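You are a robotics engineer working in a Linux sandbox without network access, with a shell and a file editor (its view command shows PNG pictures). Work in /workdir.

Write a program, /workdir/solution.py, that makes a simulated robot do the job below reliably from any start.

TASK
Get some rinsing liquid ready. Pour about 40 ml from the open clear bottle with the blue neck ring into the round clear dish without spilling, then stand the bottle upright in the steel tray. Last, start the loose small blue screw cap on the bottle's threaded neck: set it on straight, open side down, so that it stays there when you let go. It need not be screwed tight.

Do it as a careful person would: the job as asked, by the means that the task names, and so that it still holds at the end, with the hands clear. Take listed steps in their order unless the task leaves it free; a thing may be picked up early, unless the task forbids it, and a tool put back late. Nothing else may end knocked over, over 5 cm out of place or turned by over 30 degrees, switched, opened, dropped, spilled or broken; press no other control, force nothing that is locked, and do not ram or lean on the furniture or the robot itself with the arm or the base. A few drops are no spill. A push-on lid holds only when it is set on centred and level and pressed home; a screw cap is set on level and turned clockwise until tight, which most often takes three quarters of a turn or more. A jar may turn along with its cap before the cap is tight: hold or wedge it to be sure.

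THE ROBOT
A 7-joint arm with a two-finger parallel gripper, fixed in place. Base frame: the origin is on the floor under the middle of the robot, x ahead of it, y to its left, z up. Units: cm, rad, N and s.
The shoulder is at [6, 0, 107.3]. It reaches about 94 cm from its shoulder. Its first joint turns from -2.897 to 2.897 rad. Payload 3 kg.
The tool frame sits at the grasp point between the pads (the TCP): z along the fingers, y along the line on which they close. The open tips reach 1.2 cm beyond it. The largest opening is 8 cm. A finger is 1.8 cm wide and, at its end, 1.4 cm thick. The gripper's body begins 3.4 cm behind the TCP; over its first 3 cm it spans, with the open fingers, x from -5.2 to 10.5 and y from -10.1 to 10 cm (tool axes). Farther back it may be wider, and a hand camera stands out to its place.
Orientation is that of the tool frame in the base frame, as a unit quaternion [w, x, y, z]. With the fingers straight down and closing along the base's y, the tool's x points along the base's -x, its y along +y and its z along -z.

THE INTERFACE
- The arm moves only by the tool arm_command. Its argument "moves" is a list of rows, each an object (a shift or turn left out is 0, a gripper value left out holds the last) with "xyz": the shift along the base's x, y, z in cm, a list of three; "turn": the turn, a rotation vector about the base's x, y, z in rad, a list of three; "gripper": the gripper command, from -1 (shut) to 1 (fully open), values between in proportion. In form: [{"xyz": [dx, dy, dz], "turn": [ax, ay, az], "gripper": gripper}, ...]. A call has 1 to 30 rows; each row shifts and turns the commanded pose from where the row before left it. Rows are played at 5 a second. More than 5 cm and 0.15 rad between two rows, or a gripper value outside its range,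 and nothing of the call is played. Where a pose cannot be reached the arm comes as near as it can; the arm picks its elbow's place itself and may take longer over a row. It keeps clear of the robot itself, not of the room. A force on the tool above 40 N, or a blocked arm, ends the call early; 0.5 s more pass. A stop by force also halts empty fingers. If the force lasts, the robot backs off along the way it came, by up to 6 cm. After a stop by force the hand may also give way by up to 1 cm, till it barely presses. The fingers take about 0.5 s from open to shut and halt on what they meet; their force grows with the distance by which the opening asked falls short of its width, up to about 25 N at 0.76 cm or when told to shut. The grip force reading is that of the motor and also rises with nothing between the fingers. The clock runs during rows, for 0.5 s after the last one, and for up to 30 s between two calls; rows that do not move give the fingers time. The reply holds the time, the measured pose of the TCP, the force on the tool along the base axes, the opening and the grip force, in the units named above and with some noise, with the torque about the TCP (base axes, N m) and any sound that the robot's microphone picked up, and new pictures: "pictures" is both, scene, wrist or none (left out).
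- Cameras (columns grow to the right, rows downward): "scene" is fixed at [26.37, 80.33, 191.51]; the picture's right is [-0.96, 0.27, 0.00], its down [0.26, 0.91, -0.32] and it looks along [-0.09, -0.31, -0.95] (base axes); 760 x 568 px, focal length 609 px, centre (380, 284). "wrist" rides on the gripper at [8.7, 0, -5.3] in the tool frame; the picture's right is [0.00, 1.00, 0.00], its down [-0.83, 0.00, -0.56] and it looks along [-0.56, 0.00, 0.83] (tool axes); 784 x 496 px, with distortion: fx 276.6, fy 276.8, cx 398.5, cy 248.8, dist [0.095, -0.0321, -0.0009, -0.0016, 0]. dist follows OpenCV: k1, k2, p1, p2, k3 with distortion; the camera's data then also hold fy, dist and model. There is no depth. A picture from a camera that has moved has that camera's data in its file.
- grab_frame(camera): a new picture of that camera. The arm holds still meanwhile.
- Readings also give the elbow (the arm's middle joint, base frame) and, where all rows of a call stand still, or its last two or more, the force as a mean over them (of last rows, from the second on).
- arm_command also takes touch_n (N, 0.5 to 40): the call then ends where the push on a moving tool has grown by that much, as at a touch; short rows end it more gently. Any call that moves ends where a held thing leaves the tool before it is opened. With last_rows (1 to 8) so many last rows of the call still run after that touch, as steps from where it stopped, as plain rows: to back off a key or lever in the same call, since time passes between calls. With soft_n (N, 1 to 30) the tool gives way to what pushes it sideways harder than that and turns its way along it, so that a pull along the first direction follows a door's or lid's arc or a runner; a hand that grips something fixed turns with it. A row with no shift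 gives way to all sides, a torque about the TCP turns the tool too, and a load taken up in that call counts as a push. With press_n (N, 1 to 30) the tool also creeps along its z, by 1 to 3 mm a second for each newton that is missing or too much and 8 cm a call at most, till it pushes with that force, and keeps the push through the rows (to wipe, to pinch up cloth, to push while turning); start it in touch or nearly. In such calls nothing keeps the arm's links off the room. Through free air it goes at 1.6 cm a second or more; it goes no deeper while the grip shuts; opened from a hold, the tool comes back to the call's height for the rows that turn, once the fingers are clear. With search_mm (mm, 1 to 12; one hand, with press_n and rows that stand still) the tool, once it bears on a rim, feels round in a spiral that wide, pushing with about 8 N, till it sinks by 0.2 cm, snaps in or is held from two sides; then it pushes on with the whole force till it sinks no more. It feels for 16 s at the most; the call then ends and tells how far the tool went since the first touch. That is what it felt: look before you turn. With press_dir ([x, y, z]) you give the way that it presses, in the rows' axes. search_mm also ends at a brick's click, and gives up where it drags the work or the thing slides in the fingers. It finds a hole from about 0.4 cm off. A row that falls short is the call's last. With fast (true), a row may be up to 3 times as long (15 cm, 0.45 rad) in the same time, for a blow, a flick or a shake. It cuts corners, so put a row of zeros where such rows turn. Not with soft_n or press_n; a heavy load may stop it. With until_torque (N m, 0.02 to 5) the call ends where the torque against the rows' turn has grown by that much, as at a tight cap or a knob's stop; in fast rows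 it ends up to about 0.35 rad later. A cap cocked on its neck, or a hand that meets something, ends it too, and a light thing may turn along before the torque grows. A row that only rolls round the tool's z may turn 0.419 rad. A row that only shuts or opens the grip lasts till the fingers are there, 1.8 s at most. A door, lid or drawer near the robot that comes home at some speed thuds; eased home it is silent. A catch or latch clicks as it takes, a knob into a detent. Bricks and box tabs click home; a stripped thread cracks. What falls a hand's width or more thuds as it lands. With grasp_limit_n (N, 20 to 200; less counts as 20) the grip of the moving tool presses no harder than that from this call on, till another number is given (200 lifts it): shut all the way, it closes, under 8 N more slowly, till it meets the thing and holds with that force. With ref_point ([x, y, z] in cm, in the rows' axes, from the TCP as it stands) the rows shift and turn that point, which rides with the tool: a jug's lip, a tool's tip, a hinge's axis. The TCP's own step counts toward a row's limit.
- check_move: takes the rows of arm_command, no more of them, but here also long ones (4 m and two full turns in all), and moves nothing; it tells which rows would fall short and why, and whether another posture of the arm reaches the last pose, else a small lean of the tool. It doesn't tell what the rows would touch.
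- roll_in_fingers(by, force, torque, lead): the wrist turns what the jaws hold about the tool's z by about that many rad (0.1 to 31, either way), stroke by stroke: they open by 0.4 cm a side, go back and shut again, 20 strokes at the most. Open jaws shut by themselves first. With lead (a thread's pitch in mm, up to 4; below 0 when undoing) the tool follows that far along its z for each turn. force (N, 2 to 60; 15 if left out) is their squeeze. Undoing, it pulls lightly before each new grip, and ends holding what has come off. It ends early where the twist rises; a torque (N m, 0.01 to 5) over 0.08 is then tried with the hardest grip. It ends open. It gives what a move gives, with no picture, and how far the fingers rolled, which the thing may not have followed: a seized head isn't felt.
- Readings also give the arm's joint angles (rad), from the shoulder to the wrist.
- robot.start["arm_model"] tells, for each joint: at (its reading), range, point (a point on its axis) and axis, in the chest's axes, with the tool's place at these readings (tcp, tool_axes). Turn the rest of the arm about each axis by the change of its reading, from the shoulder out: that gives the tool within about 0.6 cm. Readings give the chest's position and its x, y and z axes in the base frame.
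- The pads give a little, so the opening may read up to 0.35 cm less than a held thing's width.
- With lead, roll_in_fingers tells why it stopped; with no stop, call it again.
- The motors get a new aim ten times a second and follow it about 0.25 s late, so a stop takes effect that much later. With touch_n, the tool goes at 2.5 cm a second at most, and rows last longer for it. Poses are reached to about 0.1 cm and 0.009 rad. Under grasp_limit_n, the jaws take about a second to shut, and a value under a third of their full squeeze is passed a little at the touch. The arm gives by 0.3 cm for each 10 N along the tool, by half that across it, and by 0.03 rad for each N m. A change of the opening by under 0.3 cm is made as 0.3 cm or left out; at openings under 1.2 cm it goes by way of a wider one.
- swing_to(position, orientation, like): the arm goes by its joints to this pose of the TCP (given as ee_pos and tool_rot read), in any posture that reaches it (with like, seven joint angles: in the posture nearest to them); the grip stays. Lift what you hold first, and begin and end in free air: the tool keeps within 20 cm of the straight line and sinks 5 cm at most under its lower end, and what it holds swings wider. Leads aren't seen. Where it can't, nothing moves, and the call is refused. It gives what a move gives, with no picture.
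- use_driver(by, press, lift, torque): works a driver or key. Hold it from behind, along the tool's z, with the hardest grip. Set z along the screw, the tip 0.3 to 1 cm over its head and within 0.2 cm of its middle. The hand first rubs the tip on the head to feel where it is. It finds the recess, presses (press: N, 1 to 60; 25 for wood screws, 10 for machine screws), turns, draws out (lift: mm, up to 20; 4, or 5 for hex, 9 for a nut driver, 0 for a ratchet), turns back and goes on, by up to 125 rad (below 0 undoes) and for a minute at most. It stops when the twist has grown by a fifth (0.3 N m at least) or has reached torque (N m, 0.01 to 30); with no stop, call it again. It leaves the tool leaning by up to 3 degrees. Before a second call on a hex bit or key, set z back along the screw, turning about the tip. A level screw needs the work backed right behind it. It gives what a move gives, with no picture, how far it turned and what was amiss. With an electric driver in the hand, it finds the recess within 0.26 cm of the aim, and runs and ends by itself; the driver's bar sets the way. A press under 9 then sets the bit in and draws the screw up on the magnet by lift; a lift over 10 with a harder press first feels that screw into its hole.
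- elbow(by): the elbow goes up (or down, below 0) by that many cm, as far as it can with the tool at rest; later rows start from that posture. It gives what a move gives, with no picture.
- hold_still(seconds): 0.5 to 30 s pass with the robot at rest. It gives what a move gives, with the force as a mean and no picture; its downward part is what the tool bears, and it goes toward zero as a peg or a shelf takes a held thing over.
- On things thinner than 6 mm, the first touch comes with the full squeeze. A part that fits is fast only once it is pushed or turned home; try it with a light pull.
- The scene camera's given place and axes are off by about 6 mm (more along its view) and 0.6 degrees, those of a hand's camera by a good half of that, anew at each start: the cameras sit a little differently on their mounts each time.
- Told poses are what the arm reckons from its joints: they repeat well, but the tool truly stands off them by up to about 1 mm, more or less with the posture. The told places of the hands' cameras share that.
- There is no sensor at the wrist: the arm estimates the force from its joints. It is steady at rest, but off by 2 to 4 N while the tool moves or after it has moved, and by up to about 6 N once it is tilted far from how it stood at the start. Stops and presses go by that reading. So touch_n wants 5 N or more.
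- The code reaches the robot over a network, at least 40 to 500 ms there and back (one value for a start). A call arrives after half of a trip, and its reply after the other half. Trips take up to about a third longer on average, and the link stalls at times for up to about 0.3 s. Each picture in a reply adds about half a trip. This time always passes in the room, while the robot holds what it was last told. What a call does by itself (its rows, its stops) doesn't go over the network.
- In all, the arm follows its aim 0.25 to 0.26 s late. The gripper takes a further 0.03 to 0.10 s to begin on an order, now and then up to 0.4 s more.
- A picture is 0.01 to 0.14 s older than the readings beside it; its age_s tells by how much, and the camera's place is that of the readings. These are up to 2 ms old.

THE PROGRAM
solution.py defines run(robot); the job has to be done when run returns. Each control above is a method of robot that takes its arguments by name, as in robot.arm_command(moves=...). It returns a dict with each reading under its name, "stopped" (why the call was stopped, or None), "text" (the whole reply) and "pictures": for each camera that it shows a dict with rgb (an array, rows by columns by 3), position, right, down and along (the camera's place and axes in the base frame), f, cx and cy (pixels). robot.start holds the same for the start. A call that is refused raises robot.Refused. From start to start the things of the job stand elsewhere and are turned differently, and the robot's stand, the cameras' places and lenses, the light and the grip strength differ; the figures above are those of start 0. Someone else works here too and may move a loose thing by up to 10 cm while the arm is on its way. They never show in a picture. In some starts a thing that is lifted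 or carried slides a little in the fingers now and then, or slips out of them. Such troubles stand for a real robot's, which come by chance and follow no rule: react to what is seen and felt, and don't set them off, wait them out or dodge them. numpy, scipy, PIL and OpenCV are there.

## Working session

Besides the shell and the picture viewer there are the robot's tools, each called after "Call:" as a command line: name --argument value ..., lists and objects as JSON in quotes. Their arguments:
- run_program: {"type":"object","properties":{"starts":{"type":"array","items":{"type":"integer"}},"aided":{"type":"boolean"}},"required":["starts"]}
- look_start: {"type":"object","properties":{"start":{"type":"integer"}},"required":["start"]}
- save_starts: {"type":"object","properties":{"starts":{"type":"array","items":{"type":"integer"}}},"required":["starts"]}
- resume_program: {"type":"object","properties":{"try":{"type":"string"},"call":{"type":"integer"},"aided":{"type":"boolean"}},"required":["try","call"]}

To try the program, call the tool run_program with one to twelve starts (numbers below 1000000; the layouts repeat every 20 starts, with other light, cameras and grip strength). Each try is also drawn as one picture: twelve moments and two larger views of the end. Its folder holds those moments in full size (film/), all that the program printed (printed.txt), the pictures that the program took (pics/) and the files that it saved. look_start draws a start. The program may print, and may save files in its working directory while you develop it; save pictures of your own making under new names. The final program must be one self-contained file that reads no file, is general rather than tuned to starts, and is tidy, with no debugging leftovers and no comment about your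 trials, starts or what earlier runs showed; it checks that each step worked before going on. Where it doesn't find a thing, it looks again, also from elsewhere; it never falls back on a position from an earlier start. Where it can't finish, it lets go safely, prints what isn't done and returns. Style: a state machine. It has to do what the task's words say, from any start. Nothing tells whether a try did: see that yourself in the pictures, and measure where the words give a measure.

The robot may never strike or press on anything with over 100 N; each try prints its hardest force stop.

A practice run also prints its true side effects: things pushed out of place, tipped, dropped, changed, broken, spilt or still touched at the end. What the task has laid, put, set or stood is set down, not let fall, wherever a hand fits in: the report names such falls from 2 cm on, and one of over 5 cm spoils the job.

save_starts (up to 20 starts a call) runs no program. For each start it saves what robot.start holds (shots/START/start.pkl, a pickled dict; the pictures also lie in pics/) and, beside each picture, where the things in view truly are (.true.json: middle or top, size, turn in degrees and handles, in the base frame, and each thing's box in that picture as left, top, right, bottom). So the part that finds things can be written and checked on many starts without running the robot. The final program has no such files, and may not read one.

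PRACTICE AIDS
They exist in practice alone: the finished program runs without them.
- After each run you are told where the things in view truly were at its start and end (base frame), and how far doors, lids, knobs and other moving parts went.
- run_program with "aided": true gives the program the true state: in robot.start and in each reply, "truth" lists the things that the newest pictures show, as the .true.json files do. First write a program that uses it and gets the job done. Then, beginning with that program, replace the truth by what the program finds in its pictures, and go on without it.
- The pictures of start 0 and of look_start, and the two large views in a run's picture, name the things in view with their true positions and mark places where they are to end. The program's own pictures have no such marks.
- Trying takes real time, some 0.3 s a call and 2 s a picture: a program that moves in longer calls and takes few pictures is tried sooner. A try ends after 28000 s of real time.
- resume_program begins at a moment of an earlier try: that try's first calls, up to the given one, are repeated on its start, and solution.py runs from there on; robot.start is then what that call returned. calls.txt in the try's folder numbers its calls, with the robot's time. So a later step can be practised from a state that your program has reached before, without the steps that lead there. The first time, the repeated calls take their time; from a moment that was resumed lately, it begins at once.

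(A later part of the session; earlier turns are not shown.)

Call:
run_program --starts '[55,57,58,59,60,64,67,69,71,76,89,91]'

```text
start 55: the program ran to its end; ended at 172 s after 137 calls; force stops 0; side effects: none; picture: runs/032_start55/film.png
truly, at the start (base frame, cm): alcohol bottle middle [17.7, 61.0, 93.4], turned 146.0 degrees; rinsing dish middle [54.6, 64.4, 88.0], turned 143.0 degrees; steel parts tray top [5.0, 72.0, 86.3], turned -2.0 degrees; lid middle [7.0, 60.0, 86.8], turned 0.0 degrees
truly, at the end (base frame, cm): alcohol bottle middle [5.2, 72.1, 93.8], turned 180.0 degrees; rinsing dish middle [54.6, 64.4, 88.0], turned 143.0 degrees; lid middle [5.2, 72.1, 101.0], turned -50.0 degrees; steel parts tray middle [5.0, 72.0, 87.1], turned 0.0 degrees; green circuit board middle [5.0, 81.0, 86.7], turned 5.0 degrees; wire splice middle [18.0, 80.5, 86.3], turned -5.0 degrees; marker pen middle [-10.5, 78.5, 86.9], turned 4.0 degrees; aluminium work block middle [-10.0, 86.0, 87.0], turned 20.0 degrees; blue circuit board middle [5.0, 92.0, 86.7], turned 12.0 degrees; precision screwdriver middle [-6.7, 93.5, 86.8], turned -66.0 degrees; red circuit board middle [16.0, 95.0, 86.7], turned -8.0 degrees; cell charger button middle [7.8, 102.5, 88.2], slid to -0.0 (shut 0.0, open 0.2); precision screwdriver middle [33.5, 87.1, 86.8], turned -104.0 degrees; insulating tape middle [28.0, 97.0, 86.9], turned 0.0 degrees; cell charger middle [5.0, 106.0, 87.6], turned 0.0 degrees
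truly, parts that move: cell charger button slides from 0 (shut) to 2 (open) mm: -0 at the start, -0 to -0 on the way, -0 at the end; cell tester button slides from 0 (shut) to 2 (open) mm: -0 at the start, -0 to -0 on the way, -0 at the end; alcohol spray bottle trigger turns from 0 (shut) to 20 (open) degrees: -0 at the start, -0 to -0 on the way, -0 at the end
DOSE tilt 84.84 from 7.34 got 6.00 bias 0.25
DOSE tilt 85.87 from 6.00 got 5.80 bias 0.83
DOSE tilt 86.45 from 5.80 got 5.60 bias 0.95
STANDING poured 44.6
try [0. 0.] [-0.041  0.003 -0.497] [0.1, -1.7, 0.6]
cap on neck [-0.044  0.049 -0.065]
done: start the cap on the neck

start 57: the program ran to its end; ended at 178 s after 135 calls; force stops 0; side effects: none; picture: runs/032_start57/film.png
truly, at the start (base frame, cm): alcohol bottle middle [21.8, 72.8, 93.4], turned 65.0 degrees; rinsing dish middle [50.9, 56.5, 88.0], turned -170.0 degrees; steel parts tray top [2.5, 60.7, 86.3], turned 89.0 degrees; lid middle [12.0, 60.0, 86.8], turned 0.0 degrees; steel parts tray middle [2.5, 60.7, 87.1], turned 91.0 degrees
truly, at the end (base frame, cm): alcohol bottle middle [2.6, 62.5, 93.8], turned 70.0 degrees; rinsing dish middle [50.9, 56.5, 88.0], turned -170.0 degrees; steel parts tray top [2.5, 60.7, 86.3], turned 89.0 degrees; lid middle [2.6, 62.5, 101.0], turned -51.0 degrees; steel parts tray middle [2.5, 60.7, 87.1], turned 91.0 degrees; marker pen middle [-5.5, 78.5, 86.9], turned 4.0 degrees; green circuit board middle [10.0, 81.0, 86.7], turned 5.0 degrees; aluminium work block middle [-5.0, 86.0, 87.0], turned 20.0 degrees; wire splice middle [23.0, 80.5, 86.3], turned -5.0 degrees; precision screwdriver middle [-1.7, 93.5, 86.8], turned -66.0 degrees; blue circuit board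 middle [10.0, 92.0, 86.7], turned 12.0 degrees
truly, parts that move: cell charger button slides from 0 (shut) to 2 (open) mm: -0 at the start, -0 to -0 on the way, -0 at the end; cell tester button slides from 0 (shut) to 2 (open) mm: -0 at the start, -0 to -0 on the way, -0 at the end; hot air gun switch turns from -12 (shut) to 12 (open) degrees: -12 at the start, -12 to -12 on the way, -12 at the end
DOSE tilt 84.84 from 7.36 got 6.30 bias 0.92
DOSE tilt 86.21 from 6.30 got 5.68 bias 0.90
DOSE tilt 86.55 from 5.68 got 5.58 bias 1.01
STANDING poured 40.8
try [0. 0.] [ 0.054 -0.005 -0.591] [0.7, 1.1, -0.4]
cap on neck [-0.004  0.05  -0.039]
done: start the cap on the neck

start 58: the program ran to its end; ended at 285 s after 185 calls; force stops 0; side effects: none; picture: runs/032_start58/film.png
truly, at the start (base frame, cm): alcohol bottle middle [28.8, 50.6, 93.4], turned 91.0 degrees; rinsing dish middle [48.1, 67.5, 88.0], turned 54.0 degrees; steel parts tray top [4.0, 61.2, 86.3], turned -97.0 degrees; lid middle [12.0, 55.0, 86.8], turned 0.0 degrees; steel parts tray middle [4.0, 61.2, 87.1], turned -95.0 degrees; wire splice middle [23.0, 75.5, 86.3], turned -5.0 degrees; green circuit board middle [10.0, 76.0, 86.7], turned 5.0 degrees
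truly, at the end (base frame, cm): alcohol bottle middle [4.6, 63.1, 93.8], turned 125.0 degrees; rinsing dish middle [48.1, 67.5, 88.0], turned 54.0 degrees; steel parts tray top [4.0, 61.2, 86.3], turned -97.0 degrees; lid middle [4.6, 63.1, 101.0], turned -59.0 degrees; steel parts tray middle [4.0, 61.2, 87.1], turned -95.0 degrees; marker pen middle [-5.5, 73.5, 86.9], turned 4.0 degrees; green circuit board middle [10.0, 76.0, 86.7], turned 5.0 degrees; aluminium work block middle [-5.0, 81.0, 87.0], turned 20.0 degrees; wire splice middle [23.0, 75.5, 86.3], turned -5.0 degrees; blue circuit board middle [10.0, 87.0, 86.7], turned 12.0 degrees; precision screwdriver middle [-1.7, 88.5, 86.8], turned -66.0 degrees; red circuit board middle [21.0, 90.0, 86.7], turned -8.0 degrees; cell charger button middle [12.8, 97.5, 88.2], slid to -0.0 (shut 0.0, open 0.2)
truly, parts that move: cell tester button slides from 0 (shut) to 2 (open) mm: -0 at the start, -0 to -0 on the way, -0 at the end; hot air gun switch turns from -12 (shut) to 12 (open) degrees: -12 at the start, -12 to -12 on the way, -12 at the end; cell charger button slides from 0 (shut) to 2 (open) mm: -0 at the start, -0 to -0 on the way, -0 at the end
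DOSE tilt 84.87 from 7.30 got 6.18 bias 0.68
DOSE tilt 86.02 from 6.18 got 6.18 bias 1.83
DOSE tilt 87.06 from 6.18 got 5.92 bias 2.29
DOSE tilt 87.76 from 5.92 got 5.80 bias 2.71
DOSE tilt 88.10 from 5.80 got 5.64 bias 2.69
DOSE tilt 88.21 from 5.64 got 5.62 bias 2.76
DOSE tilt 88.56 from 5.62 got 5.56 bias 2.98
STANDING poured 44.6
try [0. 0.] [ 0.017 -0.015 -0.459] [0.3, -1.3, -1.5]
cap on neck [-0.051  0.085 -0.097]
done: start the cap on the neck

start 59: the program ran to its end; ended at 271 s after 194 calls; force stops 0; side effects: none; picture: runs/032_start59/film.png
truly, at the start (base frame, cm): alcohol bottle middle [55.1, 15.4, 93.4], turned 50.0 degrees; rinsing dish middle [75.3, 1.2, 88.0], turned -35.0 degrees; steel parts tray top [29.0, 45.2, 86.3], turned -67.0 degrees; lid middle [43.8, 34.0, 86.8], turned -45.0 degrees; steel parts tray middle [29.0, 45.2, 87.1], turned -65.0 degrees
truly, at the end (base frame, cm): alcohol bottle middle [29.1, 45.2, 93.8], turned 69.0 degrees; rinsing dish middle [75.3, 1.2, 88.0], turned -35.0 degrees; lid middle [29.1, 45.2, 101.0], turned -104.0 degrees; steel parts tray middle [29.0, 45.2, 87.1], turned -65.0 degrees; marker pen middle [44.5, 59.4, 86.9], turned -41.0 degrees; aluminium work block middle [50.2, 64.4, 87.0], turned -25.0 degrees; green circuit board middle [57.3, 50.2, 86.7], turned -40.0 degrees
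truly, parts that move: cell tester button slides from 0 (shut) to 2 (open) mm: -0 at the start, -0 to -0 on the way, -0 at the end; alcohol spray bottle trigger turns from 0 (shut) to 20 (open) degrees: -0 at the start, -0 to -0 on the way, -0 at the end; cell charger button slides from 0 (shut) to 2 (open) mm: -0 at the start, -0 to -0 on the way, -0 at the end
the bottle has slid by 0.61 cm
STANDING poured 19.5
the bottle has slid by 1.35 cm
trouble: the bottle has slipped down in the fingers
STANDING poured 19.1
DOSE tilt 84.79 from 6.42 got 5.78 bias -0.30
DOSE tilt 86.02 from 5.78 got 5.34 bias -0.06
STANDING poured 38.2
try [0. 0.] [ 0.027 -0.022 -0.537] [0.8, 0.8, -2.9]
cap on neck [ 0.019  0.162 -0.098]
done: start the cap on the neck

start 60: the program ran to its end; ended at 334 s after 226 calls; force stops 0; side effects: none; picture: runs/032_start60/film.png
truly, at the start (base frame, cm): alcohol bottle middle [26.5, 78.0, 93.4], turned -134.0 degrees; rinsing dish middle [44.3, 67.2, 88.0], turned -74.0 degrees; steel parts tray top [-1.6, 65.6, 86.3], turned 97.0 degrees; lid middle [12.0, 65.0, 86.8], turned 0.0 degrees; steel parts tray middle [-1.6, 65.6, 87.1], turned 99.0 degrees
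truly, at the end (base frame, cm): alcohol bottle middle [-1.7, 65.5, 93.8], turned 177.0 degrees; rinsing dish middle [44.3, 67.2, 88.0], turned -74.0 degrees; lid middle [-1.7, 65.5, 101.0], turned -52.0 degrees; steel parts tray middle [-1.6, 65.6, 87.1], turned 99.0 degrees; marker pen middle [-5.5, 83.5, 86.9], turned 4.0 degrees; green circuit board middle [10.0, 86.0, 86.7], turned 5.0 degrees; aluminium work block middle [-5.0, 91.0, 87.0], turned 20.0 degrees; wire splice middle [23.0, 85.5, 86.3], turned -5.0 degrees; precision screwdriver middle [-1.7, 98.5, 86.8], turned -66.0 degrees; blue circuit board middle [10.0, 97.0, 86.7], turned 12.0 degrees
truly, parts that move: cell tester button slides from 0 (shut) to 2 (open) mm: -0 at the start, -0 to -0 on the way, -0 at the end; cell charger button slides from 0 (shut) to 2 (open) mm: -0 at the start, -0 to -0 on the way, -0 at the end; hot air gun switch turns from -12 (shut) to 12 (open) degrees: -12 at the start, -12 to -12 on the way, -12 at the end
the bottle has slid by 0.41 cm
STANDING poured 16.6
the bottle has slid by 1.28 cm
trouble: the bottle has slipped down in the fingers
STANDING poured 16.6
DOSE tilt 84.72 from 6.58 got 5.84 bias -0.23
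DOSE tilt 85.63 from 5.84 got 5.44 bias -0.22
STANDING poured 40.4
the cap has slid by 0.35 cm
try [0. 0.] [-0.005  0.047 -0.129] [-0.6, -0.2, 6.4]
try [0.1 0. ] [-0.043  0.046 -0.129] [0.3, 0.7, 5.3]
try [-0.1  0. ] [-0.007  0.047 -0.139] [-0.5, -0.5, 5.9]
try [ 0.05  -0.087] [-0.052  0.032 -0.129] [0.4, 0.1, 6.1]
try [0.05  0.087] [-0.056  0.061 -0.159] [0.3, -0.1, 7.0]
try [-0.05  -0.087] [-0.015  0.066 -0.139] [-0.9, 0.9, 7.0]
try [-0.05   0.087] [ 0.021  0.072 -0.139] [-0.1, 0.5, 6.0]
try [ 0.15  -0.087] [-0.02   0.061 -0.139] [-0.4, 0.6, 5.9]
try [0.15  0.087] [-0.004  0.041 -0.169] [-0.8, 0.2, 6.4]
try [-0.15  -0.087] [-0.053  0.077 -0.2  ] [0.6, 0.2, 5.9]
try [-0.15   0.087] [-0.076  0.026 -0.5  ] [0.2, 0.8, 2.3]
cap on neck [-0.204 -0.15  -0.007]
done: start the cap on the neck

start 64: the program ran to its end; ended at 282 s after 154 calls; force stops 0; side effects: none; picture: runs/032_start64/film.png
truly, at the start (base frame, cm): alcohol bottle middle [16.0, 70.5, 93.4], turned 170.0 degrees; rinsing dish middle [37.3, 69.0, 88.0], turned 149.0 degrees; steel parts tray top [1.8, 68.6, 86.3], turned 3.0 degrees; lid middle [7.0, 60.0, 86.8], turned 0.0 degrees
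truly, at the end (base frame, cm): alcohol bottle middle [0.2, 68.8, 93.8], turned 143.0 degrees; rinsing dish middle [37.3, 69.0, 88.0], turned 149.0 degrees; lid middle [0.2, 68.8, 101.0], turned -61.0 degrees; steel parts tray middle [1.8, 68.6, 87.1], turned 5.0 degrees; green circuit board middle [5.0, 81.0, 86.7], turned 5.0 degrees; marker pen middle [-10.5, 78.5, 86.9], turned 4.0 degrees; aluminium work block middle [-10.0, 86.0, 87.0], turned 20.0 degrees; wire splice middle [18.0, 80.5, 86.3], turned -5.0 degrees; blue circuit board middle [5.0, 92.0, 86.7], turned 12.0 degrees; precision screwdriver middle [-6.7, 93.5, 86.8], turned -66.0 degrees; red circuit board middle [16.0, 95.0, 86.7], turned -8.0 degrees
truly, parts that move: cell tester button slides from 0 (shut) to 2 (open) mm: -0 at the start, -0 to -0 on the way, -0 at the end; cell charger button slides from 0 (shut) to 2 (open) mm: -0 at the start, -0 to -0 on the way, -0 at the end; hot air gun switch turns from -12 (shut) to 12 (open) degrees: -12 at the start, -12 to -12 on the way, -12 at the end
DOSE tilt 84.62 from 7.36 got 5.96 bias -0.07
DOSE tilt 85.74 from 5.96 got 5.68 bias 0.43
the bottle has slid by 0.18 cm
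STANDING poured 37.0
DOSE tilt 85.74 from 5.68 got 5.38 bias -0.25
STANDING poured 40.8
try [0. 0.] [ 0.033  0.017 -0.455] [0.6, -0.1, -1.0]
cap on neck [-0.007  0.201 -0.031]
done: start the cap on the neck

start 67: the program ran to its end; ended at 183 s after 113 calls; force stops 0; side effects: none; picture: runs/032_start67/film.png
truly, at the start (base frame, cm): alcohol bottle middle [25.2, 53.6, 93.4], turned -16.0 degrees; rinsing dish middle [30.8, 70.3, 88.0], turned -22.0 degrees; steel parts tray top [12.1, 70.8, 86.3], turned -9.0 degrees; lid middle [12.0, 60.0, 86.8], turned 0.0 degrees
truly, at the end (base frame, cm): alcohol bottle middle [10.5, 70.9, 93.8], turned -27.0 degrees; rinsing dish middle [30.8, 70.3, 88.0], turned -21.0 degrees; lid middle [10.5, 70.9, 101.0], turned -49.0 degrees; steel parts tray middle [12.1, 70.8, 87.1], turned -7.0 degrees; green circuit board middle [10.0, 81.0, 86.7], turned 5.0 degrees; wire splice middle [23.0, 80.5, 86.3], turned -5.0 degrees; marker pen middle [-5.5, 78.5, 86.9], turned 4.0 degrees; aluminium work block middle [-5.0, 86.0, 87.0], turned 20.0 degrees; blue circuit board middle [10.0, 92.0, 86.7], turned 12.0 degrees; precision screwdriver middle [-1.7, 93.5, 86.8], turned -66.0 degrees; red circuit board middle [21.0, 95.0, 86.7], turned -8.0 degrees; cell charger button middle [12.8, 102.5, 88.2], slid to -0.0 (shut 0.0, open 0.2); precision screwdriver middle [38.5, 87.1, 86.8], turned -104.0 degrees
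truly, parts that move: carton lid turns from 0 (shut) to 120 (open) degrees: -0 at the start, -0 to -0 on the way, -0 at the end; cell charger button slides from 0 (shut) to 2 (open) mm: -0 at the start, -0 to -0 on the way, -0 at the end; cell tester button slides from 0 (shut) to 2 (open) mm: -0 at the start, -0 to -0 on the way, -0 at the end
DOSE tilt 85.17 from 7.22 got 5.72 bias -0.06
DOSE tilt 86.08 from 5.72 got 5.32 bias -0.05
STANDING poured 38.2
the cap has slid by 0.27 cm
try [0. 0.] [-0.011 -0.008 -0.493] [-2.2, -0.3, -0.6]
cap on neck [-0.016  0.154 -0.033]
done: start the cap on the neck

start 69: the program ran to its end; ended at 220 s after 162 calls; force stops 0; side effects: none; picture: runs/032_start69/film.png
truly, at the start (base frame, cm): alcohol bottle middle [78.6, 15.2, 93.4], turned -151.0 degrees; rinsing dish middle [64.3, 24.9, 88.0], turned 145.0 degrees; steel parts tray top [41.0, 54.3, 86.3], turned 30.0 degrees; lid middle [47.4, 37.5, 86.8], turned -45.0 degrees
truly, at the end (base frame, cm): alcohol bottle middle [41.0, 54.2, 93.8], turned -158.0 degrees; rinsing dish middle [64.3, 24.9, 88.0], turned 145.0 degrees; lid middle [41.0, 54.2, 101.0], turned -97.0 degrees; steel parts tray middle [41.0, 54.3, 87.1], turned 32.0 degrees; marker pen middle [48.1, 63.0, 86.9], turned -41.0 degrees; aluminium work block middle [53.7, 67.9, 87.0], turned -25.0 degrees; green circuit board middle [60.8, 53.8, 86.7], turned -40.0 degrees; precision screwdriver middle [61.4, 70.9, 86.8], turned -111.0 degrees; blue circuit board middle [68.6, 61.5, 86.7], turned -33.0 degrees; solder wire dispenser middle [47.3, 82.0, 86.7], turned 45.0 degrees; wire splice middle [69.7, 44.2, 86.3], turned -50.0 degrees
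truly, parts that move: cell tester button slides from 0 (shut) to 2 (open) mm: -0 at the start, -0 to -0 on the way, -0 at the end; cell charger button slides from 0 (shut) to 2 (open) mm: -0 at the start, -0 to -0 on the way, -0 at the end
the bottle has slid by 0.09 cm
STANDING poured 14.9
DOSE tilt 84.48 from 6.52 got 5.86 bias -0.43
DOSE tilt 85.46 from 5.86 got 5.48 bias -0.30
STANDING poured 40.8
try [0. 0.] [-0.025  0.052 -0.494] [-0.7, 1.0, 1.9]
cap on neck [ 0.048  0.008 -0.027]
done: start the cap on the neck

start 71: the program ran to its end; ended at 154 s after 112 calls; force stops 0; side effects: none; picture: runs/032_start71/film.png
truly, at the start (base frame, cm): alcohol bottle middle [41.9, 58.7, 93.4], turned -101.0 degrees; rinsing dish middle [25.3, 61.0, 88.0], turned 20.0 degrees; steel parts tray top [0.5, 69.2, 86.3], turned -88.0 degrees; lid middle [12.0, 65.0, 86.8], turned 0.0 degrees; steel parts tray middle [0.5, 69.2, 87.1], turned -86.0 degrees
truly, at the end (base frame, cm): alcohol bottle middle [0.5, 69.1, 93.8], turned -74.0 degrees; rinsing dish middle [25.3, 61.0, 88.0], turned 20.0 degrees; lid middle [0.5, 69.1, 101.0], turned -58.0 degrees; steel parts tray middle [0.5, 69.2, 87.1], turned -86.0 degrees; marker pen middle [-5.5, 83.5, 86.9], turned 4.0 degrees; green circuit board middle [10.0, 86.0, 86.7], turned 5.0 degrees; aluminium work block middle [-5.0, 91.0, 87.0], turned 20.0 degrees; wire splice middle [23.0, 85.5, 86.3], turned -5.0 degrees; precision screwdriver middle [-1.7, 98.5, 86.8], turned -66.0 degrees; blue circuit board middle [10.0, 97.0, 86.7], turned 12.0 degrees
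truly, parts that move: cell tester button slides from 0 (shut) to 2 (open) mm: -0 at the start, -0 to -0 on the way, -0 at the end; cell charger button slides from 0 (shut) to 2 (open) mm: -0 at the start, -0 to -0 on the way, -0 at the end
DOSE tilt 84.64 from 7.34 got 5.80 bias -0.41
DOSE tilt 85.44 from 5.80 got 5.46 bias -0.37
STANDING poured 37.8
try [0. 0.] [ 0.024  0.049 -0.496] [0.9, 0.1, -0.2]
cap on neck [-0.064  0.077 -0.061]
done: start the cap on the neck

start 76: the program ran to its end; ended at 175 s after 116 calls; force stops 0; side effects: none; picture: runs/032_start76/film.png
truly, at the start (base frame, cm): alcohol bottle middle [26.2, 64.6, 93.4], turned 39.0 degrees; rinsing dish middle [53.5, 70.9, 88.0], turned 56.0 degrees; steel parts tray top [-0.2, 50.8, 86.3], turned -162.0 degrees; lid middle [12.0, 55.0, 86.8], turned 0.0 degrees
truly, at the end (base frame, cm): alcohol bottle middle [-0.5, 51.0, 93.8], turned 67.0 degrees; rinsing dish middle [53.5, 70.9, 88.0], turned 56.0 degrees; lid middle [-0.5, 51.0, 101.0], turned -54.0 degrees; steel parts tray middle [-0.2, 50.8, 87.1], turned -160.0 degrees; marker pen middle [-5.5, 73.5, 86.9], turned 4.0 degrees; green circuit board middle [10.0, 76.0, 86.7], turned 5.0 degrees; aluminium work block middle [-5.0, 81.0, 87.0], turned 20.0 degrees; wire splice middle [23.0, 75.5, 86.3], turned -5.0 degrees
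truly, parts that move: cell tester button slides from 0 (shut) to 2 (open) mm: -0 at the start, -0 to -0 on the way, -0 at the end; hot air gun switch turns from -12 (shut) to 12 (open) degrees: -12 at the start, -12 to -12 on the way, -12 at the end; cell charger button slides from 0 (shut) to 2 (open) mm: -0 at the start, -0 to -0 on the way, -0 at the end; alcohol spray bottle trigger turns from 0 (shut) to 20 (open) degrees: -0 at the start, -0 to -0 on the way, -0 at the end
DOSE tilt 84.82 from 7.28 got 5.70 bias -0.45
DOSE tilt 85.62 from 5.70 got 5.34 bias -0.46
STANDING poured 41.2
try [0. 0.] [ 0.002 -0.004 -0.496] [-0.7, 0.2, 1.6]
cap on neck [-0.396 -0.002 -0.043]
done: start the cap on the neck

start 89: the program ran to its end; ended at 157 s after 121 calls; force stops 0; side effects: none; picture: runs/032_start89/film.png
truly, at the start (base frame, cm): alcohol bottle middle [78.6, 15.2, 93.4], turned -151.0 degrees; rinsing dish middle [64.3, 24.9, 88.0], turned 144.0 degrees; steel parts tray top [41.0, 54.3, 86.3], turned 29.0 degrees; lid middle [47.4, 37.5, 86.8], turned -45.0 degrees
truly, at the end (base frame, cm): alcohol bottle middle [40.8, 54.4, 93.8], turned -131.0 degrees; rinsing dish middle [64.3, 24.9, 88.0], turned 144.0 degrees; lid middle [40.8, 54.4, 101.0], turned -97.0 degrees; steel parts tray middle [41.0, 54.3, 87.1], turned 31.0 degrees; marker pen middle [48.1, 62.9, 86.9], turned -41.0 degrees; aluminium work block middle [53.7, 67.9, 87.0], turned -25.0 degrees; green circuit board middle [60.8, 53.7, 86.7], turned -40.0 degrees; precision screwdriver middle [61.4, 70.9, 86.8], turned -111.0 degrees; blue circuit board middle [68.6, 61.5, 86.7], turned -33.0 degrees; solder wire dispenser middle [47.3, 81.9,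 86.7], turned 45.0 degrees; wire splice middle [69.7, 44.2, 86.3], turned -50.0 degrees
truly, parts that move: cell tester button slides from 0 (shut) to 2 (open) mm: -0 at the start, -0 to -0 on the way, -0 at the end; cell charger button slides from 0 (shut) to 2 (open) mm: -0 at the start, -0 to -0 on the way, -0 at the end
DOSE tilt 84.86 from 7.34 got 5.78 bias -0.23
DOSE tilt 85.68 from 5.78 got 5.52 bias 0.01
STANDING poured 40.8
try [0. 0.] [-0.018  0.037 -0.513] [-0.3, 1.3, 2.4]
cap on neck [ 0.016  0.103 -0.063]
done: start the cap on the neck

start 91: the program ran to its end; ended at 183 s after 129 calls; force stops 0; side effects: none; picture: runs/032_start91/film.png
truly, at the start (base frame, cm): alcohol bottle middle [41.9, 58.7, 93.4], turned -101.0 degrees; rinsing dish middle [25.3, 61.0, 88.0], turned 20.0 degrees; steel parts tray top [0.5, 69.2, 86.3], turned -88.0 degrees; lid middle [12.0, 65.0, 86.8], turned 0.0 degrees; steel parts tray middle [0.5, 69.2, 87.1], turned -86.0 degrees
truly, at the end (base frame, cm): alcohol bottle middle [0.6, 69.2, 93.8], turned -80.0 degrees; rinsing dish middle [25.3, 61.0, 88.0], turned 20.0 degrees; lid middle [0.6, 69.2, 101.0], turned -58.0 degrees; steel parts tray middle [0.5, 69.2, 87.1], turned -86.0 degrees; marker pen middle [-5.5, 83.5, 86.9], turned 4.0 degrees; green circuit board middle [10.0, 86.0, 86.7], turned 5.0 degrees; aluminium work block middle [-5.0, 91.0, 87.0], turned 20.0 degrees; wire splice middle [23.0, 85.5, 86.3], turned -5.0 degrees; precision screwdriver middle [-1.7, 98.5, 86.8], turned -66.0 degrees; blue circuit board middle [10.0, 97.0, 86.7], turned 12.0 degrees
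truly, parts that move: cell tester button slides from 0 (shut) to 2 (open) mm: -0 at the start, -0 to -0 on the way, -0 at the end; cell charger button slides from 0 (shut) to 2 (open) mm: -0 at the start, -0 to -0 on the way, -0 at the end
DOSE tilt 84.81 from 7.30 got 5.74 bias -0.37
DOSE tilt 85.60 from 5.74 got 5.74 bias 0.42
DOSE tilt 86.07 from 5.74 got 5.48 bias 0.31
STANDING poured 38.7
the cap has slid by 0.40 cm
try [0. 0.] [ 0.023 -0.007 -0.505] [0.3, 0.3, 0.5]
cap on neck [ 0.016 -0.015 -0.064]
done: start the cap on the neck
```

```bash
cd /workdir/runs; ls 032_start58 032_start58/pics | head -100; grep -n -E "in hand|level|DOSE|STANDING| s: " 032_start58/full.txt | cut -c1-170 | head -120
```

```text
032_start58:
calls.txt
film
film.png
full.txt
log.pkl
pics
printed.txt
solution.py

032_start58/pics:
000_scene.json
000_scene.png
000_wrist.json
000_wrist.png
001_scene.json
001_scene.png
005_wrist.json
005_wrist.png
007_wrist.json
007_wrist.png
011_wrist.json
011_wrist.png
013_wrist.json
013_wrist.png
016_wrist.json
016_wrist.png
019_wrist.json
019_wrist.png
021_wrist.json
021_wrist.png
024_wrist.json
024_wrist.png
027_wrist.json
027_wrist.png
028_scene.json
028_scene.png
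030_wrist.json
030_wrist.png
032_wrist.json
032_wrist.png
035_wrist.json
035_wrist.png
037_wrist.json
037_wrist.png
041_wrist.json
041_wrist.png
043_wrist.json
043_wrist.png
045_wrist.json
045_wrist.png
048_wrist.json
048_wrist.png
052_wrist.json
052_wrist.png
053_scene.json
053_scene.png
055_wrist.json
055_wrist.png
059_wrist.json
059_wrist.png
061_wrist.json
061_wrist.png
063_wrist.json
063_wrist.png
066_wrist.json
066_wrist.png
070_wrist.json
070_wrist.png
071_scene.json
071_scene.png
073_wrist.json
073_wrist.png
077_wrist.json
077_wrist.png
079_wrist.json
079_wrist.png
081_wrist.json
081_wrist.png
084_wrist.json
084_wrist.png
088_wrist.json
088_wrist.png
089_scene.json
089_scene.png
091_wrist.json
091_wrist.png
095_wrist.json
095_wrist.png
097_wrist.json
097_wrist.png
099_wrist.json
099_wrist.png
102_wrist.json
102_wrist.png
106_wrist.json
106_wrist.png
107_scene.json
107_scene.png
109_wrist.json
1:0 s: survey
6:0 s: view_tray
9:8 s: view_dish
11:11 s: view_bottle
27:24 s: grasp_bottle
29:    level 7.34 clear 0.63
31:    level 7.30 clear 0.81
33:    level 7.26 clear 0.80
44:    bottle in hand [-8.013  0.024 -0.004] held [-8.001 -0.036 -0.015] across 0.000 along 0.000 5.46 31.5 39.0
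45:    level 7.30 clear 0.77
46:39 s: judge_amount
51:39 s: pour
52:    bottle in hand [-8.001  0.024 -0.016] held [-8.001 -0.036 -0.015] across 0.003 along -0.017 5.46 31.8 41.5
53:    bottle in hand [-8.005  0.022 -0.015] held [-8.001 -0.036 -0.015] across 0.002 along -0.013 5.46 32.0 44.4
54:    bottle in hand [-8.015  0.024 -0.006] held [-8.001 -0.036 -0.015] across 0.002 along -0.001 5.46 32.1 47.2
55:    bottle in hand [-8.011  0.022 -0.013] held [-8.001 -0.036 -0.015] across 0.003 along -0.009 5.46 31.6 51.2
57:    bottle in hand [-8.006  0.022 -0.02 ] held [-8.001 -0.036 -0.015] across 0.003 along -0.017 5.46 31.6 55.5
58:    bottle in hand [-8.005  0.021 -0.021] held [-8.001 -0.036 -0.015] across 0.004 along -0.019 5.46 31.4 57.3
59:    bottle in hand [-8.007  0.02  -0.02 ] held [-8.001 -0.036 -0.015] across 0.005 along -0.017 5.46 31.6 59.1
60:    bottle in hand [-8.007  0.021 -0.019] held [-8.001 -0.036 -0.015] across 0.004 along -0.016 5.46 31.8 61.0
61:    bottle in hand [-8.081 -0.018  0.068] held [-8.001 -0.036 -0.015] across 0.045 along 0.097 5.37 28.7 67.6
62:    level 6.18 clear 0.59
63:    DOSE tilt 84.87 from 7.30 got 6.18 bias 0.68
64:68 s: judge_amount
69:68 s: pour
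70:    bottle in hand [-8.08  -0.018  0.065] held [-8.001 -0.036 -0.015] across 0.046 along 0.094 5.37 29.5 72.8
72:    bottle in hand [-8.074 -0.019  0.058] held [-8.001 -0.036 -0.015] across 0.046 along 0.085 5.37 28.7 77.2
73:    bottle in hand [-8.061 -0.019  0.045] held [-8.001 -0.036 -0.015] across 0.045 along 0.068 5.37 28.7 79.0
74:    bottle in hand [-8.064 -0.019  0.047] held [-8.001 -0.036 -0.015] across 0.045 along 0.071 5.37 28.4 80.9
75:    bottle in hand [-8.054 -0.019  0.038] held [-8.001 -0.036 -0.015] across 0.044 along 0.057 5.37 29.4 82.7
76:    bottle in hand [-8.094 -0.018  0.083] held [-8.001 -0.036 -0.015] across 0.046 along 0.117 5.37 28.6 89.7
77:    level 6.18 clear 0.61
78:    DOSE tilt 86.02 from 6.18 got 6.18 bias 1.83
79:90 s: judge_amount
84:90 s: pour
85:    bottle in hand [-8.08  -0.018  0.067] held [-8.001 -0.036 -0.015] across 0.045 along 0.096 5.37 28.3 94.6
87:    bottle in hand [-8.063 -0.02   0.051] held [-8.001 -0.036 -0.015] across 0.045 along 0.073 5.37 28.0 99.0
88:    bottle in hand [-8.063 -0.02   0.051] held [-8.001 -0.036 -0.015] across 0.046 along 0.073 5.37 28.4 101.1
89:    bottle in hand [-8.053 -0.021  0.042] held [-8.001 -0.036 -0.015] across 0.045 along 0.061 5.37 28.6 102.9
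90:    bottle in hand [-8.059 -0.019  0.047] held [-8.001 -0.036 -0.015] across 0.044 along 0.067 5.37 28.7 104.8
91:    bottle in hand [-8.076 -0.019  0.071] held [-8.001 -0.036 -0.015] across 0.044 along 0.097 5.37 29.0 111.7
92:    level 5.92 clear 0.60
93:    DOSE tilt 87.06 from 6.18 got 5.92 bias 2.29
94:112 s: judge_amount
99:112 s: pour
100:    bottle in hand [-8.07  -0.02   0.061] held [-8.001 -0.036 -0.015] across 0.046 along 0.086 5.37 28.4 116.9
102:    bottle in hand [-8.056 -0.018  0.048] held [-8.001 -0.036 -0.015] across 0.043 along 0.067 5.37 28.8 121.3
103:    bottle in hand [-8.061 -0.019  0.052] held [-8.001 -0.036 -0.015] across 0.044 along 0.073 5.37 29.1 123.2
104:    bottle in hand [-8.053 -0.019  0.045] held [-8.001 -0.036 -0.015] across 0.044 along 0.062 5.37 29.3 125.1
105:    bottle in hand [-8.064 -0.02   0.054] held [-8.001 -0.036 -0.015] across 0.045 along 0.076 5.37 28.7 127.2
106:    bottle in hand [-8.083 -0.018  0.079] held [-8.001 -0.036 -0.015] across 0.044 along 0.107 5.37 28.6 134.0
107:    level 5.80 clear 0.63
108:    DOSE tilt 87.76 from 5.92 got 5.80 bias 2.71
109:134 s: judge_amount
114:134 s: pour
115:    bottle in hand [-8.063 -0.019  0.056] held [-8.001 -0.036 -0.015] across 0.044 along 0.077 5.37 28.0 139.4
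117:    bottle in hand [-8.064 -0.02   0.058] held [-8.001 -0.036 -0.015] across 0.045 along 0.079 5.37 28.2 144.1
118:    bottle in hand [-8.041 -0.02   0.034] held [-8.001 -0.036 -0.015] across 0.044 along 0.047 5.37 29.0 145.9
119:    bottle in hand [-8.05  -0.02   0.044] held [-8.001 -0.036 -0.015] across 0.044 along 0.060 5.37 28.6 147.8
120:    bottle in hand [-8.048 -0.019  0.042] held [-8.001 -0.036 -0.015] across 0.044 along 0.058 5.37 28.4 149.7
121:    bottle in hand [-8.067 -0.021  0.067] held [-8.001 -0.036 -0.015] across 0.045 along 0.089 5.37 28.7 156.5
122:    level 5.64 clear 0.62
123:    DOSE tilt 88.10 from 5.80 got 5.64 bias 2.69
124:156 s: judge_amount
129:156 s: pour
130:    bottle in hand [-8.083 -0.019  0.08 ] held [-8.001 -0.036 -0.015] across 0.044 along 0.108 5.37 28.7 161.6
132:    bottle in hand [-8.048 -0.02   0.046] held [-8.001 -0.036 -0.015] across 0.044 along 0.061 5.37 28.6 166.0
133:    bottle in hand [-8.052 -0.02   0.049] held [-8.001 -0.036 -0.015] across 0.044 along 0.065 5.37 29.4 167.9
134:    bottle in hand [-8.052 -0.02   0.05 ] held [-8.001 -0.036 -0.015] across 0.044 along 0.066 5.37 29.1 169.7
135:    bottle in hand [-8.052 -0.019  0.05 ] held [-8.001 -0.036 -0.015] across 0.044 along 0.067 5.37 28.5 171.5
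136:    bottle in hand [-8.061 -0.021  0.064] held [-8.001 -0.036 -0.015] across 0.045 along 0.083 5.37 28.9 178.4
137:    level 5.62 clear 0.62
138:    DOSE tilt 88.21 from 5.64 got 5.62 bias 2.76
139:178 s: judge_amount
144:178 s: pour
145:    bottle in hand [-8.074 -0.019  0.074] held [-8.001 -0.036 -0.015] across 0.044 along 0.099 5.37 28.6 183.9
147:    bottle in hand [-8.045 -0.021  0.045] held [-8.001 -0.036 -0.015] across 0.045 along 0.058 5.37 28.7 188.4
148:    bottle in hand [-8.057 -0.02   0.058] held [-8.001 -0.036 -0.015] across 0.044 along 0.075 5.37 29.0 190.3
149:    bottle in hand [-8.053 -0.019  0.054] held [-8.001 -0.036 -0.015] across 0.043 along 0.070 5.37 28.7 192.2
150:    bottle in hand [-8.061 -0.019  0.063] held [-8.001 -0.036 -0.015] across 0.043 along 0.082 5.37 28.8 194.1
151:    bottle in hand [-8.078 -0.018  0.084] held [-8.001 -0.036 -0.015] across 0.042 along 0.109 5.37 28.3 200.9
152:    level 5.56 clear 0.61
153:    DOSE tilt 88.56 from 5.62 got 5.56 bias 2.98
154:201 s: judge_amount
159:201 s: stand_bottle
160:    bottle in hand [-8.05  -0.022  0.057] held [-8.001 -0.036 -0.015] across 0.047 along 0.071 5.37 28.4 204.9
161:    bottle in hand [-8.071 -0.021  0.079] held [-8.001 -0.036 -0.015] across 0.045 along 0.101 5.37 28.6 207.8
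162:    bottle in hand [-8.068 -0.02   0.077] held [-8.001 -0.036 -0.015] across 0.044 along 0.098 5.37 28.5 209.3
163:    bottle in hand [-8.089 -0.019  0.095] held [-8.001 -0.036 -0.015] across 0.044 along 0.124 5.37 28.3 212.2
164:    bottle in hand [-8.048 -0.022  0.054] held [-8.001 -0.036 -0.015] across 0.046 along 0.067 5.37 28.4 215.1
166:    level 5.20 clear 0.98
167:    STANDING poured 44.6
168:227 s: view_tray
173:232 s: view_neck
179:245 s: view_cap
182:249 s: grasp_cap
186:    cap in hand [0.039 0.004 1.497] held [0.059 0.    1.471] across 0.000 along 0.000 2.89 17.3 260.1
187:260 s: bring_cap
188:    cap in hand [0.034 0.001 1.505] held [0.059 0.    1.471] across 0.005 along 0.008 2.89 17.0 266.8
190:267 s: set_cap
191:    cap in hand [0.026 0.007 1.509] held [0.059 0.    1.471] across 0.005 along 0.017 2.89 17.3 270.3
195:282 s: check_cap
```

```bash
cd /workdir/dev; cat p3_measure.py; cat p4_arm.py
```

```text
# ---------------------------------------------------------------- close measurements

def fit_body(view, shape, foot, axes, search=0.4, least=0.008):
    """Places a blue shape of known attitude in space by its outline; None if it is not there."""
    start = np.array(foot, float)
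    scale = view.pixels_per_cm(foot + axes @ shape.mean(0))
    for width in (search, search / 2, search / 4, 0.0):
        edges = trace(view, view.dye, shape, foot, axes, max(2.0, width * scale), least, count=120)
        if shape is RING:  # its far side is dulled by the neck in front of it
            toward = unit(((view.position - foot) @ axes)[:2])
            near = edges.points[:, :2] @ toward > -0.5 * RING_RADIUS
            edges = Edges(*(part[near] for part in edges[:3]), near.sum() / 80)
        if edges.share < 0.4:
            return None
        foot = least_squares(lambda x: np.r_[misfit(view, edges, x, axes), 0.05 * (x - start)], foot,
                             loss="cauchy", f_scale=0.4 if width < search else 1.5).x
    close = np.abs(misfit(view, edges, foot, axes)) < 0.9
    return foot if edges.share * close.mean() > 0.45 else None


class Mount:
    """Learns how the wrist camera sits by watching the neck ring from several poses."""

    PRIOR = np.array([0.3, 0.3, 0.45, 0.007, 0.007, 0.007])
    POSE_ERROR, EDGE_ERROR = 0.035, 0.25

    def __init__(self):
        self.correction = np.zeros(6)
        self.sights = []
        self.places = 0

    def new_place(self):
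        self.places += 1

    def add(self, view, ring):
        """Takes in one measured ring centre; returns the best place for the ring so far."""
        self.sights.append((self.places, view.told_position, view.told_axes,
                            (ring - view.position) @ view.axes, view.focal[0]))
        places = sorted({sight[0] for sight in self.sights})
        size = 6 + 3 * len(places)
        rows, values = [np.eye(6, size) / self.PRIOR[:, None]], [np.zeros(6)]
        for place, position, axes, seen, focal in self.sights:
            distance, ray = np.linalg.norm(seen), unit(seen)
            across = self.EDGE_ERROR * distance / focal
            along = across * distance / RING_RADIUS
            weight = (np.outer(ray, ray) / np.hypot(along, self.POSE_ERROR)
                      + (np.eye(3) - np.outer(ray, ray)) / np.hypot(across, self.POSE_ERROR))
            row = np.zeros((3, size))
            row[:, :3], row[:, 3:6] = np.eye(3), np.cross(np.eye(3), seen).T
            column = 6 + 3 * places.index(place)
            row[:, column:column + 3] = -axes.T
            rows.append(weight @ row)
            values.append(weight @ (-seen - position @ axes))
        solution = np.linalg.lstsq(np.vstack(rows), np.concatenate(values), rcond=None)[0]
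        self.correction = solution[:6]
        return solution[-3:]


def liquid_level(view, foot, axis, low=2.0, high=9.6):
    """The height of the liquid on the bottle's axis, by its dark far edge, and how clear that is."""
    heights = np.arange(low, high, 0.02)
    away = bearing(foot + axis * RING_HEIGHT / 2 - view.position)
    angles = np.radians(np.linspace(-80, 80, 65))
    pixels = view.project(foot + heights[:, None, None] * axis + LIQUID_RADIUS * heading(away + angles))
    tangents = np.gradient(pixels, axis=1)
    outward = unit(np.stack([-tangents[..., 1], tangents[..., 0]], -1))
    rise = sample(view.light, pixels + 1.2 * outward) - sample(view.light, pixels - 1.2 * outward)
    evidence = np.tanh(rise / 0.04)
    rows, columns = np.indices(evidence.shape)
    slants = np.linspace(-1, 1, 21) * 0.5 / 0.02
    scores = np.array([ndimage.map_coordinates(evidence, [rows + slant * np.sin(angles), columns], order=1).mean(1)
                       for slant in slants]).max(0)
    return float(heights[scores.argmax()]), float(scores.max())


# ---------------------------------------------------------------- the arm

# The robot's own camera mast, and postures that lead from behind it over the shoulder to the front.
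MAST = np.array([-16.3, 17.5, 0.0])
OVER_THE_TOP = np.array([[1.5, -0.9, 0.5, 0.6, 0.0, 2.6, 0.5],
                         [1.0, -0.6, -0.6, 0.9, 0.0, 2.2, 0.0],
                         [0.8, -0.2, 0.0, 1.8, 0.0, 1.5, 0.0]])
WRIST_RADIUS, WRIST_FORK = 6.0, 7.5


class Trouble(Exception):
    """A step did not work out as planned; lost names the things that have to be searched for."""

    def __init__(self, message, lost=()):
        super().__init__(message)
        self.lost = lost


def facing(azimuth, pitch=0.0):
    """Tool axes with the fingers toward azimuth, pitched down, the camera on top or in front."""
    ahead = heading(azimuth)
    x = np.sin(pitch) * ahead + np.cos(pitch) * UP
    z = np.cos(pitch) * ahead - np.sin(pitch) * UP
    return np.c_[x, np.cross(z, x), z]


def gripper_value(opening):
    return float(np.clip(opening / 4 - 1, -1, 1))


def between(start, end, share):
    return Pose(start.position + share * (end.position - start.position),
                turn(share * turn_between(start.axes, end.axes)) @ start.axes)


def filled_box(*spans):
    grids = np.meshgrid(*(np.linspace(low, high, int((high - low) / 1.3) + 2) for low, high in spans))
    return np.stack(grids, -1).reshape(-1, 3)


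def hand_points(opening):
    """Points that fill the hand, its camera and the wrist, in tool axes."""
    half = opening / 2
    parts = [filled_box((-3.1, 3.1), (-10.2, 10.2), (-13.5, -6.0)),
             filled_box((-2.3, 2.3), (-10.2, 10.2), (-6.0, -3.4)),
             filled_box((-5.2, -3.0), (-2.0, 2.0), (-10.5, -5.0)),
             filled_box((3.0, 10.8), (-1.6, 1.6), (-11.0, -3.4)),
             filled_box((-3.5, 3.5), (-9.0, -3.0), (-16.5, -10.5))]
    parts += [circle(4.6, z, 16) for z in np.arange(-30.0, -9.0, 2.0)]
    for side in (np.array([1, 1, 1]), np.array([1, -1, 1])):
        parts += [side * filled_box((-0.9, 0.9), (half, half + 1.5), (-1.0, 1.2)),
                  side * filled_box((-0.9, 0.9), (half + 0.8, half + 2.8), (-3.4, -1.8))]
    return np.vstack(parts)


def clearance(points, name, thing):
    """The least distance from points to a thing that stands on the bench."""
    offset = points - thing.foot
    if name == "tray":
        beyond = np.abs((offset @ turn(UP * thing.yaw))[:, :2]) - TRAY_HALF
        aside, height = np.linalg.norm(np.maximum(beyond, 0), axis=1) + np.minimum(beyond.max(1), 0), TRAY_HEIGHT
    else:
        radius, height = {"bottle": (BOTTLE_RADIUS, BOTTLE_HEIGHT), "cap": (CAP_RADIUS, CAP_HEIGHT),
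                          "dish": (DISH_RADIUS, DISH_HEIGHT)}[name]
        aside = np.hypot(offset[:, 0], offset[:, 1]) - radius
    above = offset[:, 2] - height
    return float((np.hypot(np.maximum(aside, 0), np.maximum(above, 0))
                  + np.minimum(np.maximum(aside, above), 0)).min())


class Kinematics:
    """The arm's model, to judge poses before going to them."""

    def __init__(self, start):
        model, chest = start["arm_model"], np.array(start["chest position"])
        self.rest, self.range = np.array(model["at"]), np.array(model["range"])
        self.points, self.tcp = chest + model["point"], chest + model["tcp"]
        self.tool = np.array(model["tool_axes"]).T
        self.joint_axes = unit(np.array(model["axis"]))
        self.shoulder = self.points[0]

    def forward(self, joints):
        steps = turn(self.joint_axes * (joints - self.rest)[:, None])
        rotation, shift, points, axes = np.eye(3), np.zeros(3), [], []
        for point, axis, step in zip(self.points, self.joint_axes, steps):
            points.append(rotation @ point + shift)
            axes.append(rotation @ axis)
            shift = shift + rotation @ (point - step @ point)
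            rotation = rotation @ step
        return Pose(rotation @ self.tcp + shift, rotation @ self.tool), np.array(points), np.array(axes)

    def solve(self, pose, joints):
        """Joint angles near the given ones that reach pose, or None."""
        for _ in range(30):
            now, points, axes = self.forward(joints)
            error = np.r_[(pose.position - now.position) / 30, turn_between(now.axes, pose.axes)]
            if np.linalg.norm(error) < 2e-3:
                return joints
            jacobian = np.vstack([np.cross(axes, now.position - points).T / 30, axes.T])
            step = jacobian.T @ np.linalg.solve(jacobian @ jacobian.T + 1e-3 * np.eye(6), error)
            joints = np.clip(joints + step * min(1.0, 0.3 / np.abs(step).max()), *self.range.T)
        return None

    def wrist_balls(self, joints):
        """The middles of two balls that wrap the wrist joint and the forearm's fork beside it."""
        _, points, axes = self.forward(joints)
        return points[5] + np.outer([0.0, WRIST_FORK], axes[5])

    def margin(self, joints):
        """How far a posture is from joint limits, a stretched elbow, the bench and the mast, in rad."""
        elbow, wrist = self.forward(joints)[1][3:5]
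        beside_mast = min(flat_distance(point, MAST) for point in np.linspace(elbow, wrist, 5))
        over_bench = self.wrist_balls(joints)[:, 2].min() - WRIST_RADIUS - BENCH_Z
        return min((joints - self.range[:, 0]).min(), (self.range[:, 1] - joints).min(),
                   joints[3] - 0.5, (over_bench - 0.5) / 8.0, (beside_mast - 9.0) / 12.0)

    def behind_mast(self, joints):
        elbow, wrist = self.forward(joints)[1][3:5]
        passes_at = np.interp(MAST[1], [elbow[1], wrist[1]], [elbow[0], wrist[0]])
        return wrist[1] > MAST[1] and passes_at < MAST[0] + 8.0

    def posture_for(self, pose):
        """An elbow-up posture with the plain wrist that reaches pose, or None."""
        outward = bearing(pose.position - self.shoulder)
        azimuth = bearing(np.cross(UP, pose.axes[:, 1]))
        pitch = np.arctan2(-pose.axes[2, 2], pose.axes[2, 0])
        aside = wrapped(azimuth - outward)
        level = max(0.0, 1 - pitch / (np.pi / 2))
        side = 1.0 if aside > 0.8 * (1 - level) else -1.0
        roll = level * side * 0.6 + (1 - level) * (side * np.pi - aside)
        return self.solve(pose, np.array([outward - 0.25 * side * level, 0.45, 0.0, 1.9,
                                          1.55 * side * level, 1.0, roll]))

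    def postures_along(self, poses):
        """The postures on the way through poses, or None if one is out of reach."""
        postures = [self.posture_for(poses[0])]
        for pose in poses[1:]:
            if postures[-1] is not None:
                postures.append(self.solve(pose, postures[-1]))
        return None if postures[-1] is None else postures


class Arm:
    """Smooth moves on top of the robot's rows, and its newest readings."""

    def __init__(self, robot):
        self.robot = robot
        self.reply = robot.start
        self.aim = self.pose

    @property
    def pose(self):
        w, x, y, z = self.reply["tool_rot"]
        return Pose(np.array(self.reply["ee_pos"], float), Rotation.from_quat([x, y, z, w]).as_matrix())

    @property
    def joints(self):
        return np.array(self.reply["joint angles"], float)

    @property
    def opening(self):
        return self.reply["gripper_width"]

    def _at_aim(self):
        return (np.linalg.norm(self.pose.position - self.aim.position) < 0.7
                and np.linalg.norm(turn_between(self.pose.axes, self.aim.axes)) < 0.04)

    def _take(self, reply):
        """Keeps a reply; tells whether the tool is where it was sent, after a moment if it lags."""
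        self.reply = reply
        if not reply["stopped"] and not self._at_aim():
            self.reply = self.robot.hold_still(seconds=1.0)
        arrived = not reply["stopped"] and self._at_aim()
        if not arrived:
            self.aim = self.pose
        return arrived

    @staticmethod
    def rows(start, poses):
        return [{"xyz": (b.position - a.position).tolist(), "turn": turn_between(a.axes, b.axes).tolist()}
                for a, b in zip([start] + poses, poses)]

    def play(self, poses, opening=None, **options):
        """Goes through poses, one a row; False if the tool stopped short."""
        for first in range(0, len(poses), 30):
            part = poses[first:first + 30]
            rows = self.rows(self.aim, part)
            if opening is not None:
                rows[0]["gripper"] = gripper_value(opening)
            self.aim = part[-1]
            if not self._take(self.robot.arm_command(moves=rows, pictures="none", **options)):
                return False
        return True

    def eased(self, waypoints, speed, spin):
        """Rows along waypoints that start and end gently; speed in cm/s and spin in rad/s at most."""
        poses = [self.aim] + list(waypoints)
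        times = np.r_[0, np.cumsum([max(np.linalg.norm(b.position - a.position) / speed,
                                        np.linalg.norm(turn_between(a.axes, b.axes)) / spin, 1e-6)
                                    for a, b in zip(poses, poses[1:])])]
        rows = 5 * times[-1]
        calls = int(np.ceil(rows / 26))
        count = int(np.ceil(rows / calls)) + (3 if rows > 1 else 0) if calls == 1 else 30
        pace = np.minimum(np.minimum(np.arange(1, count + 1), np.arange(count, 0, -1)), 4)
        progress = np.cumsum(np.tile(pace, calls)) / (pace.sum() * calls) * times[-1]
        legs = np.clip(np.searchsorted(times, progress) - 1, 0, len(poses) - 2)
        return [between(poses[k], poses[k + 1], (t - times[k]) / (times[k + 1] - times[k]))
                for k, t in zip(legs, progress)]

    def go(self, *waypoints, speed=18.0, spin=0.65, **options):
        if not self.play(self.eased(waypoints, speed, spin), **options):
            raise Trouble("the arm stopped short: %s" % (self.reply["stopped"] or "out of reach"))

    def swing(self, pose, joints):
        x, y, z, w = Rotation.from_matrix(pose.axes).as_quat()
        reply = self.robot.swing_to(position=pose.position.tolist(), orientation=[w, x, y, z],
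                                    like=joints.tolist())
        self.aim = pose
        if not self._take(reply):
            raise Trouble("the swing stopped short")

    def grip(self, *openings, **options):
        rows = [row for opening in openings for row in ({"gripper": gripper_value(opening)}, {}, {})]
        self._take(self.robot.arm_command(moves=rows, pictures="none", **options))

    def let_go(self, opening):
        """Opens in small steps first, so that the pads come off the thing gently."""
        self.grip(self.opening + 0.25, self.opening + 0.6, opening)

    def wait(self, seconds):
        self._take(self.robot.hold_still(seconds=seconds))

    def picture(self, camera):
        reply = self.robot.grab_frame(camera=camera)
        self.reply = {**self.reply, **reply}
        return reply["pictures"][camera]
```

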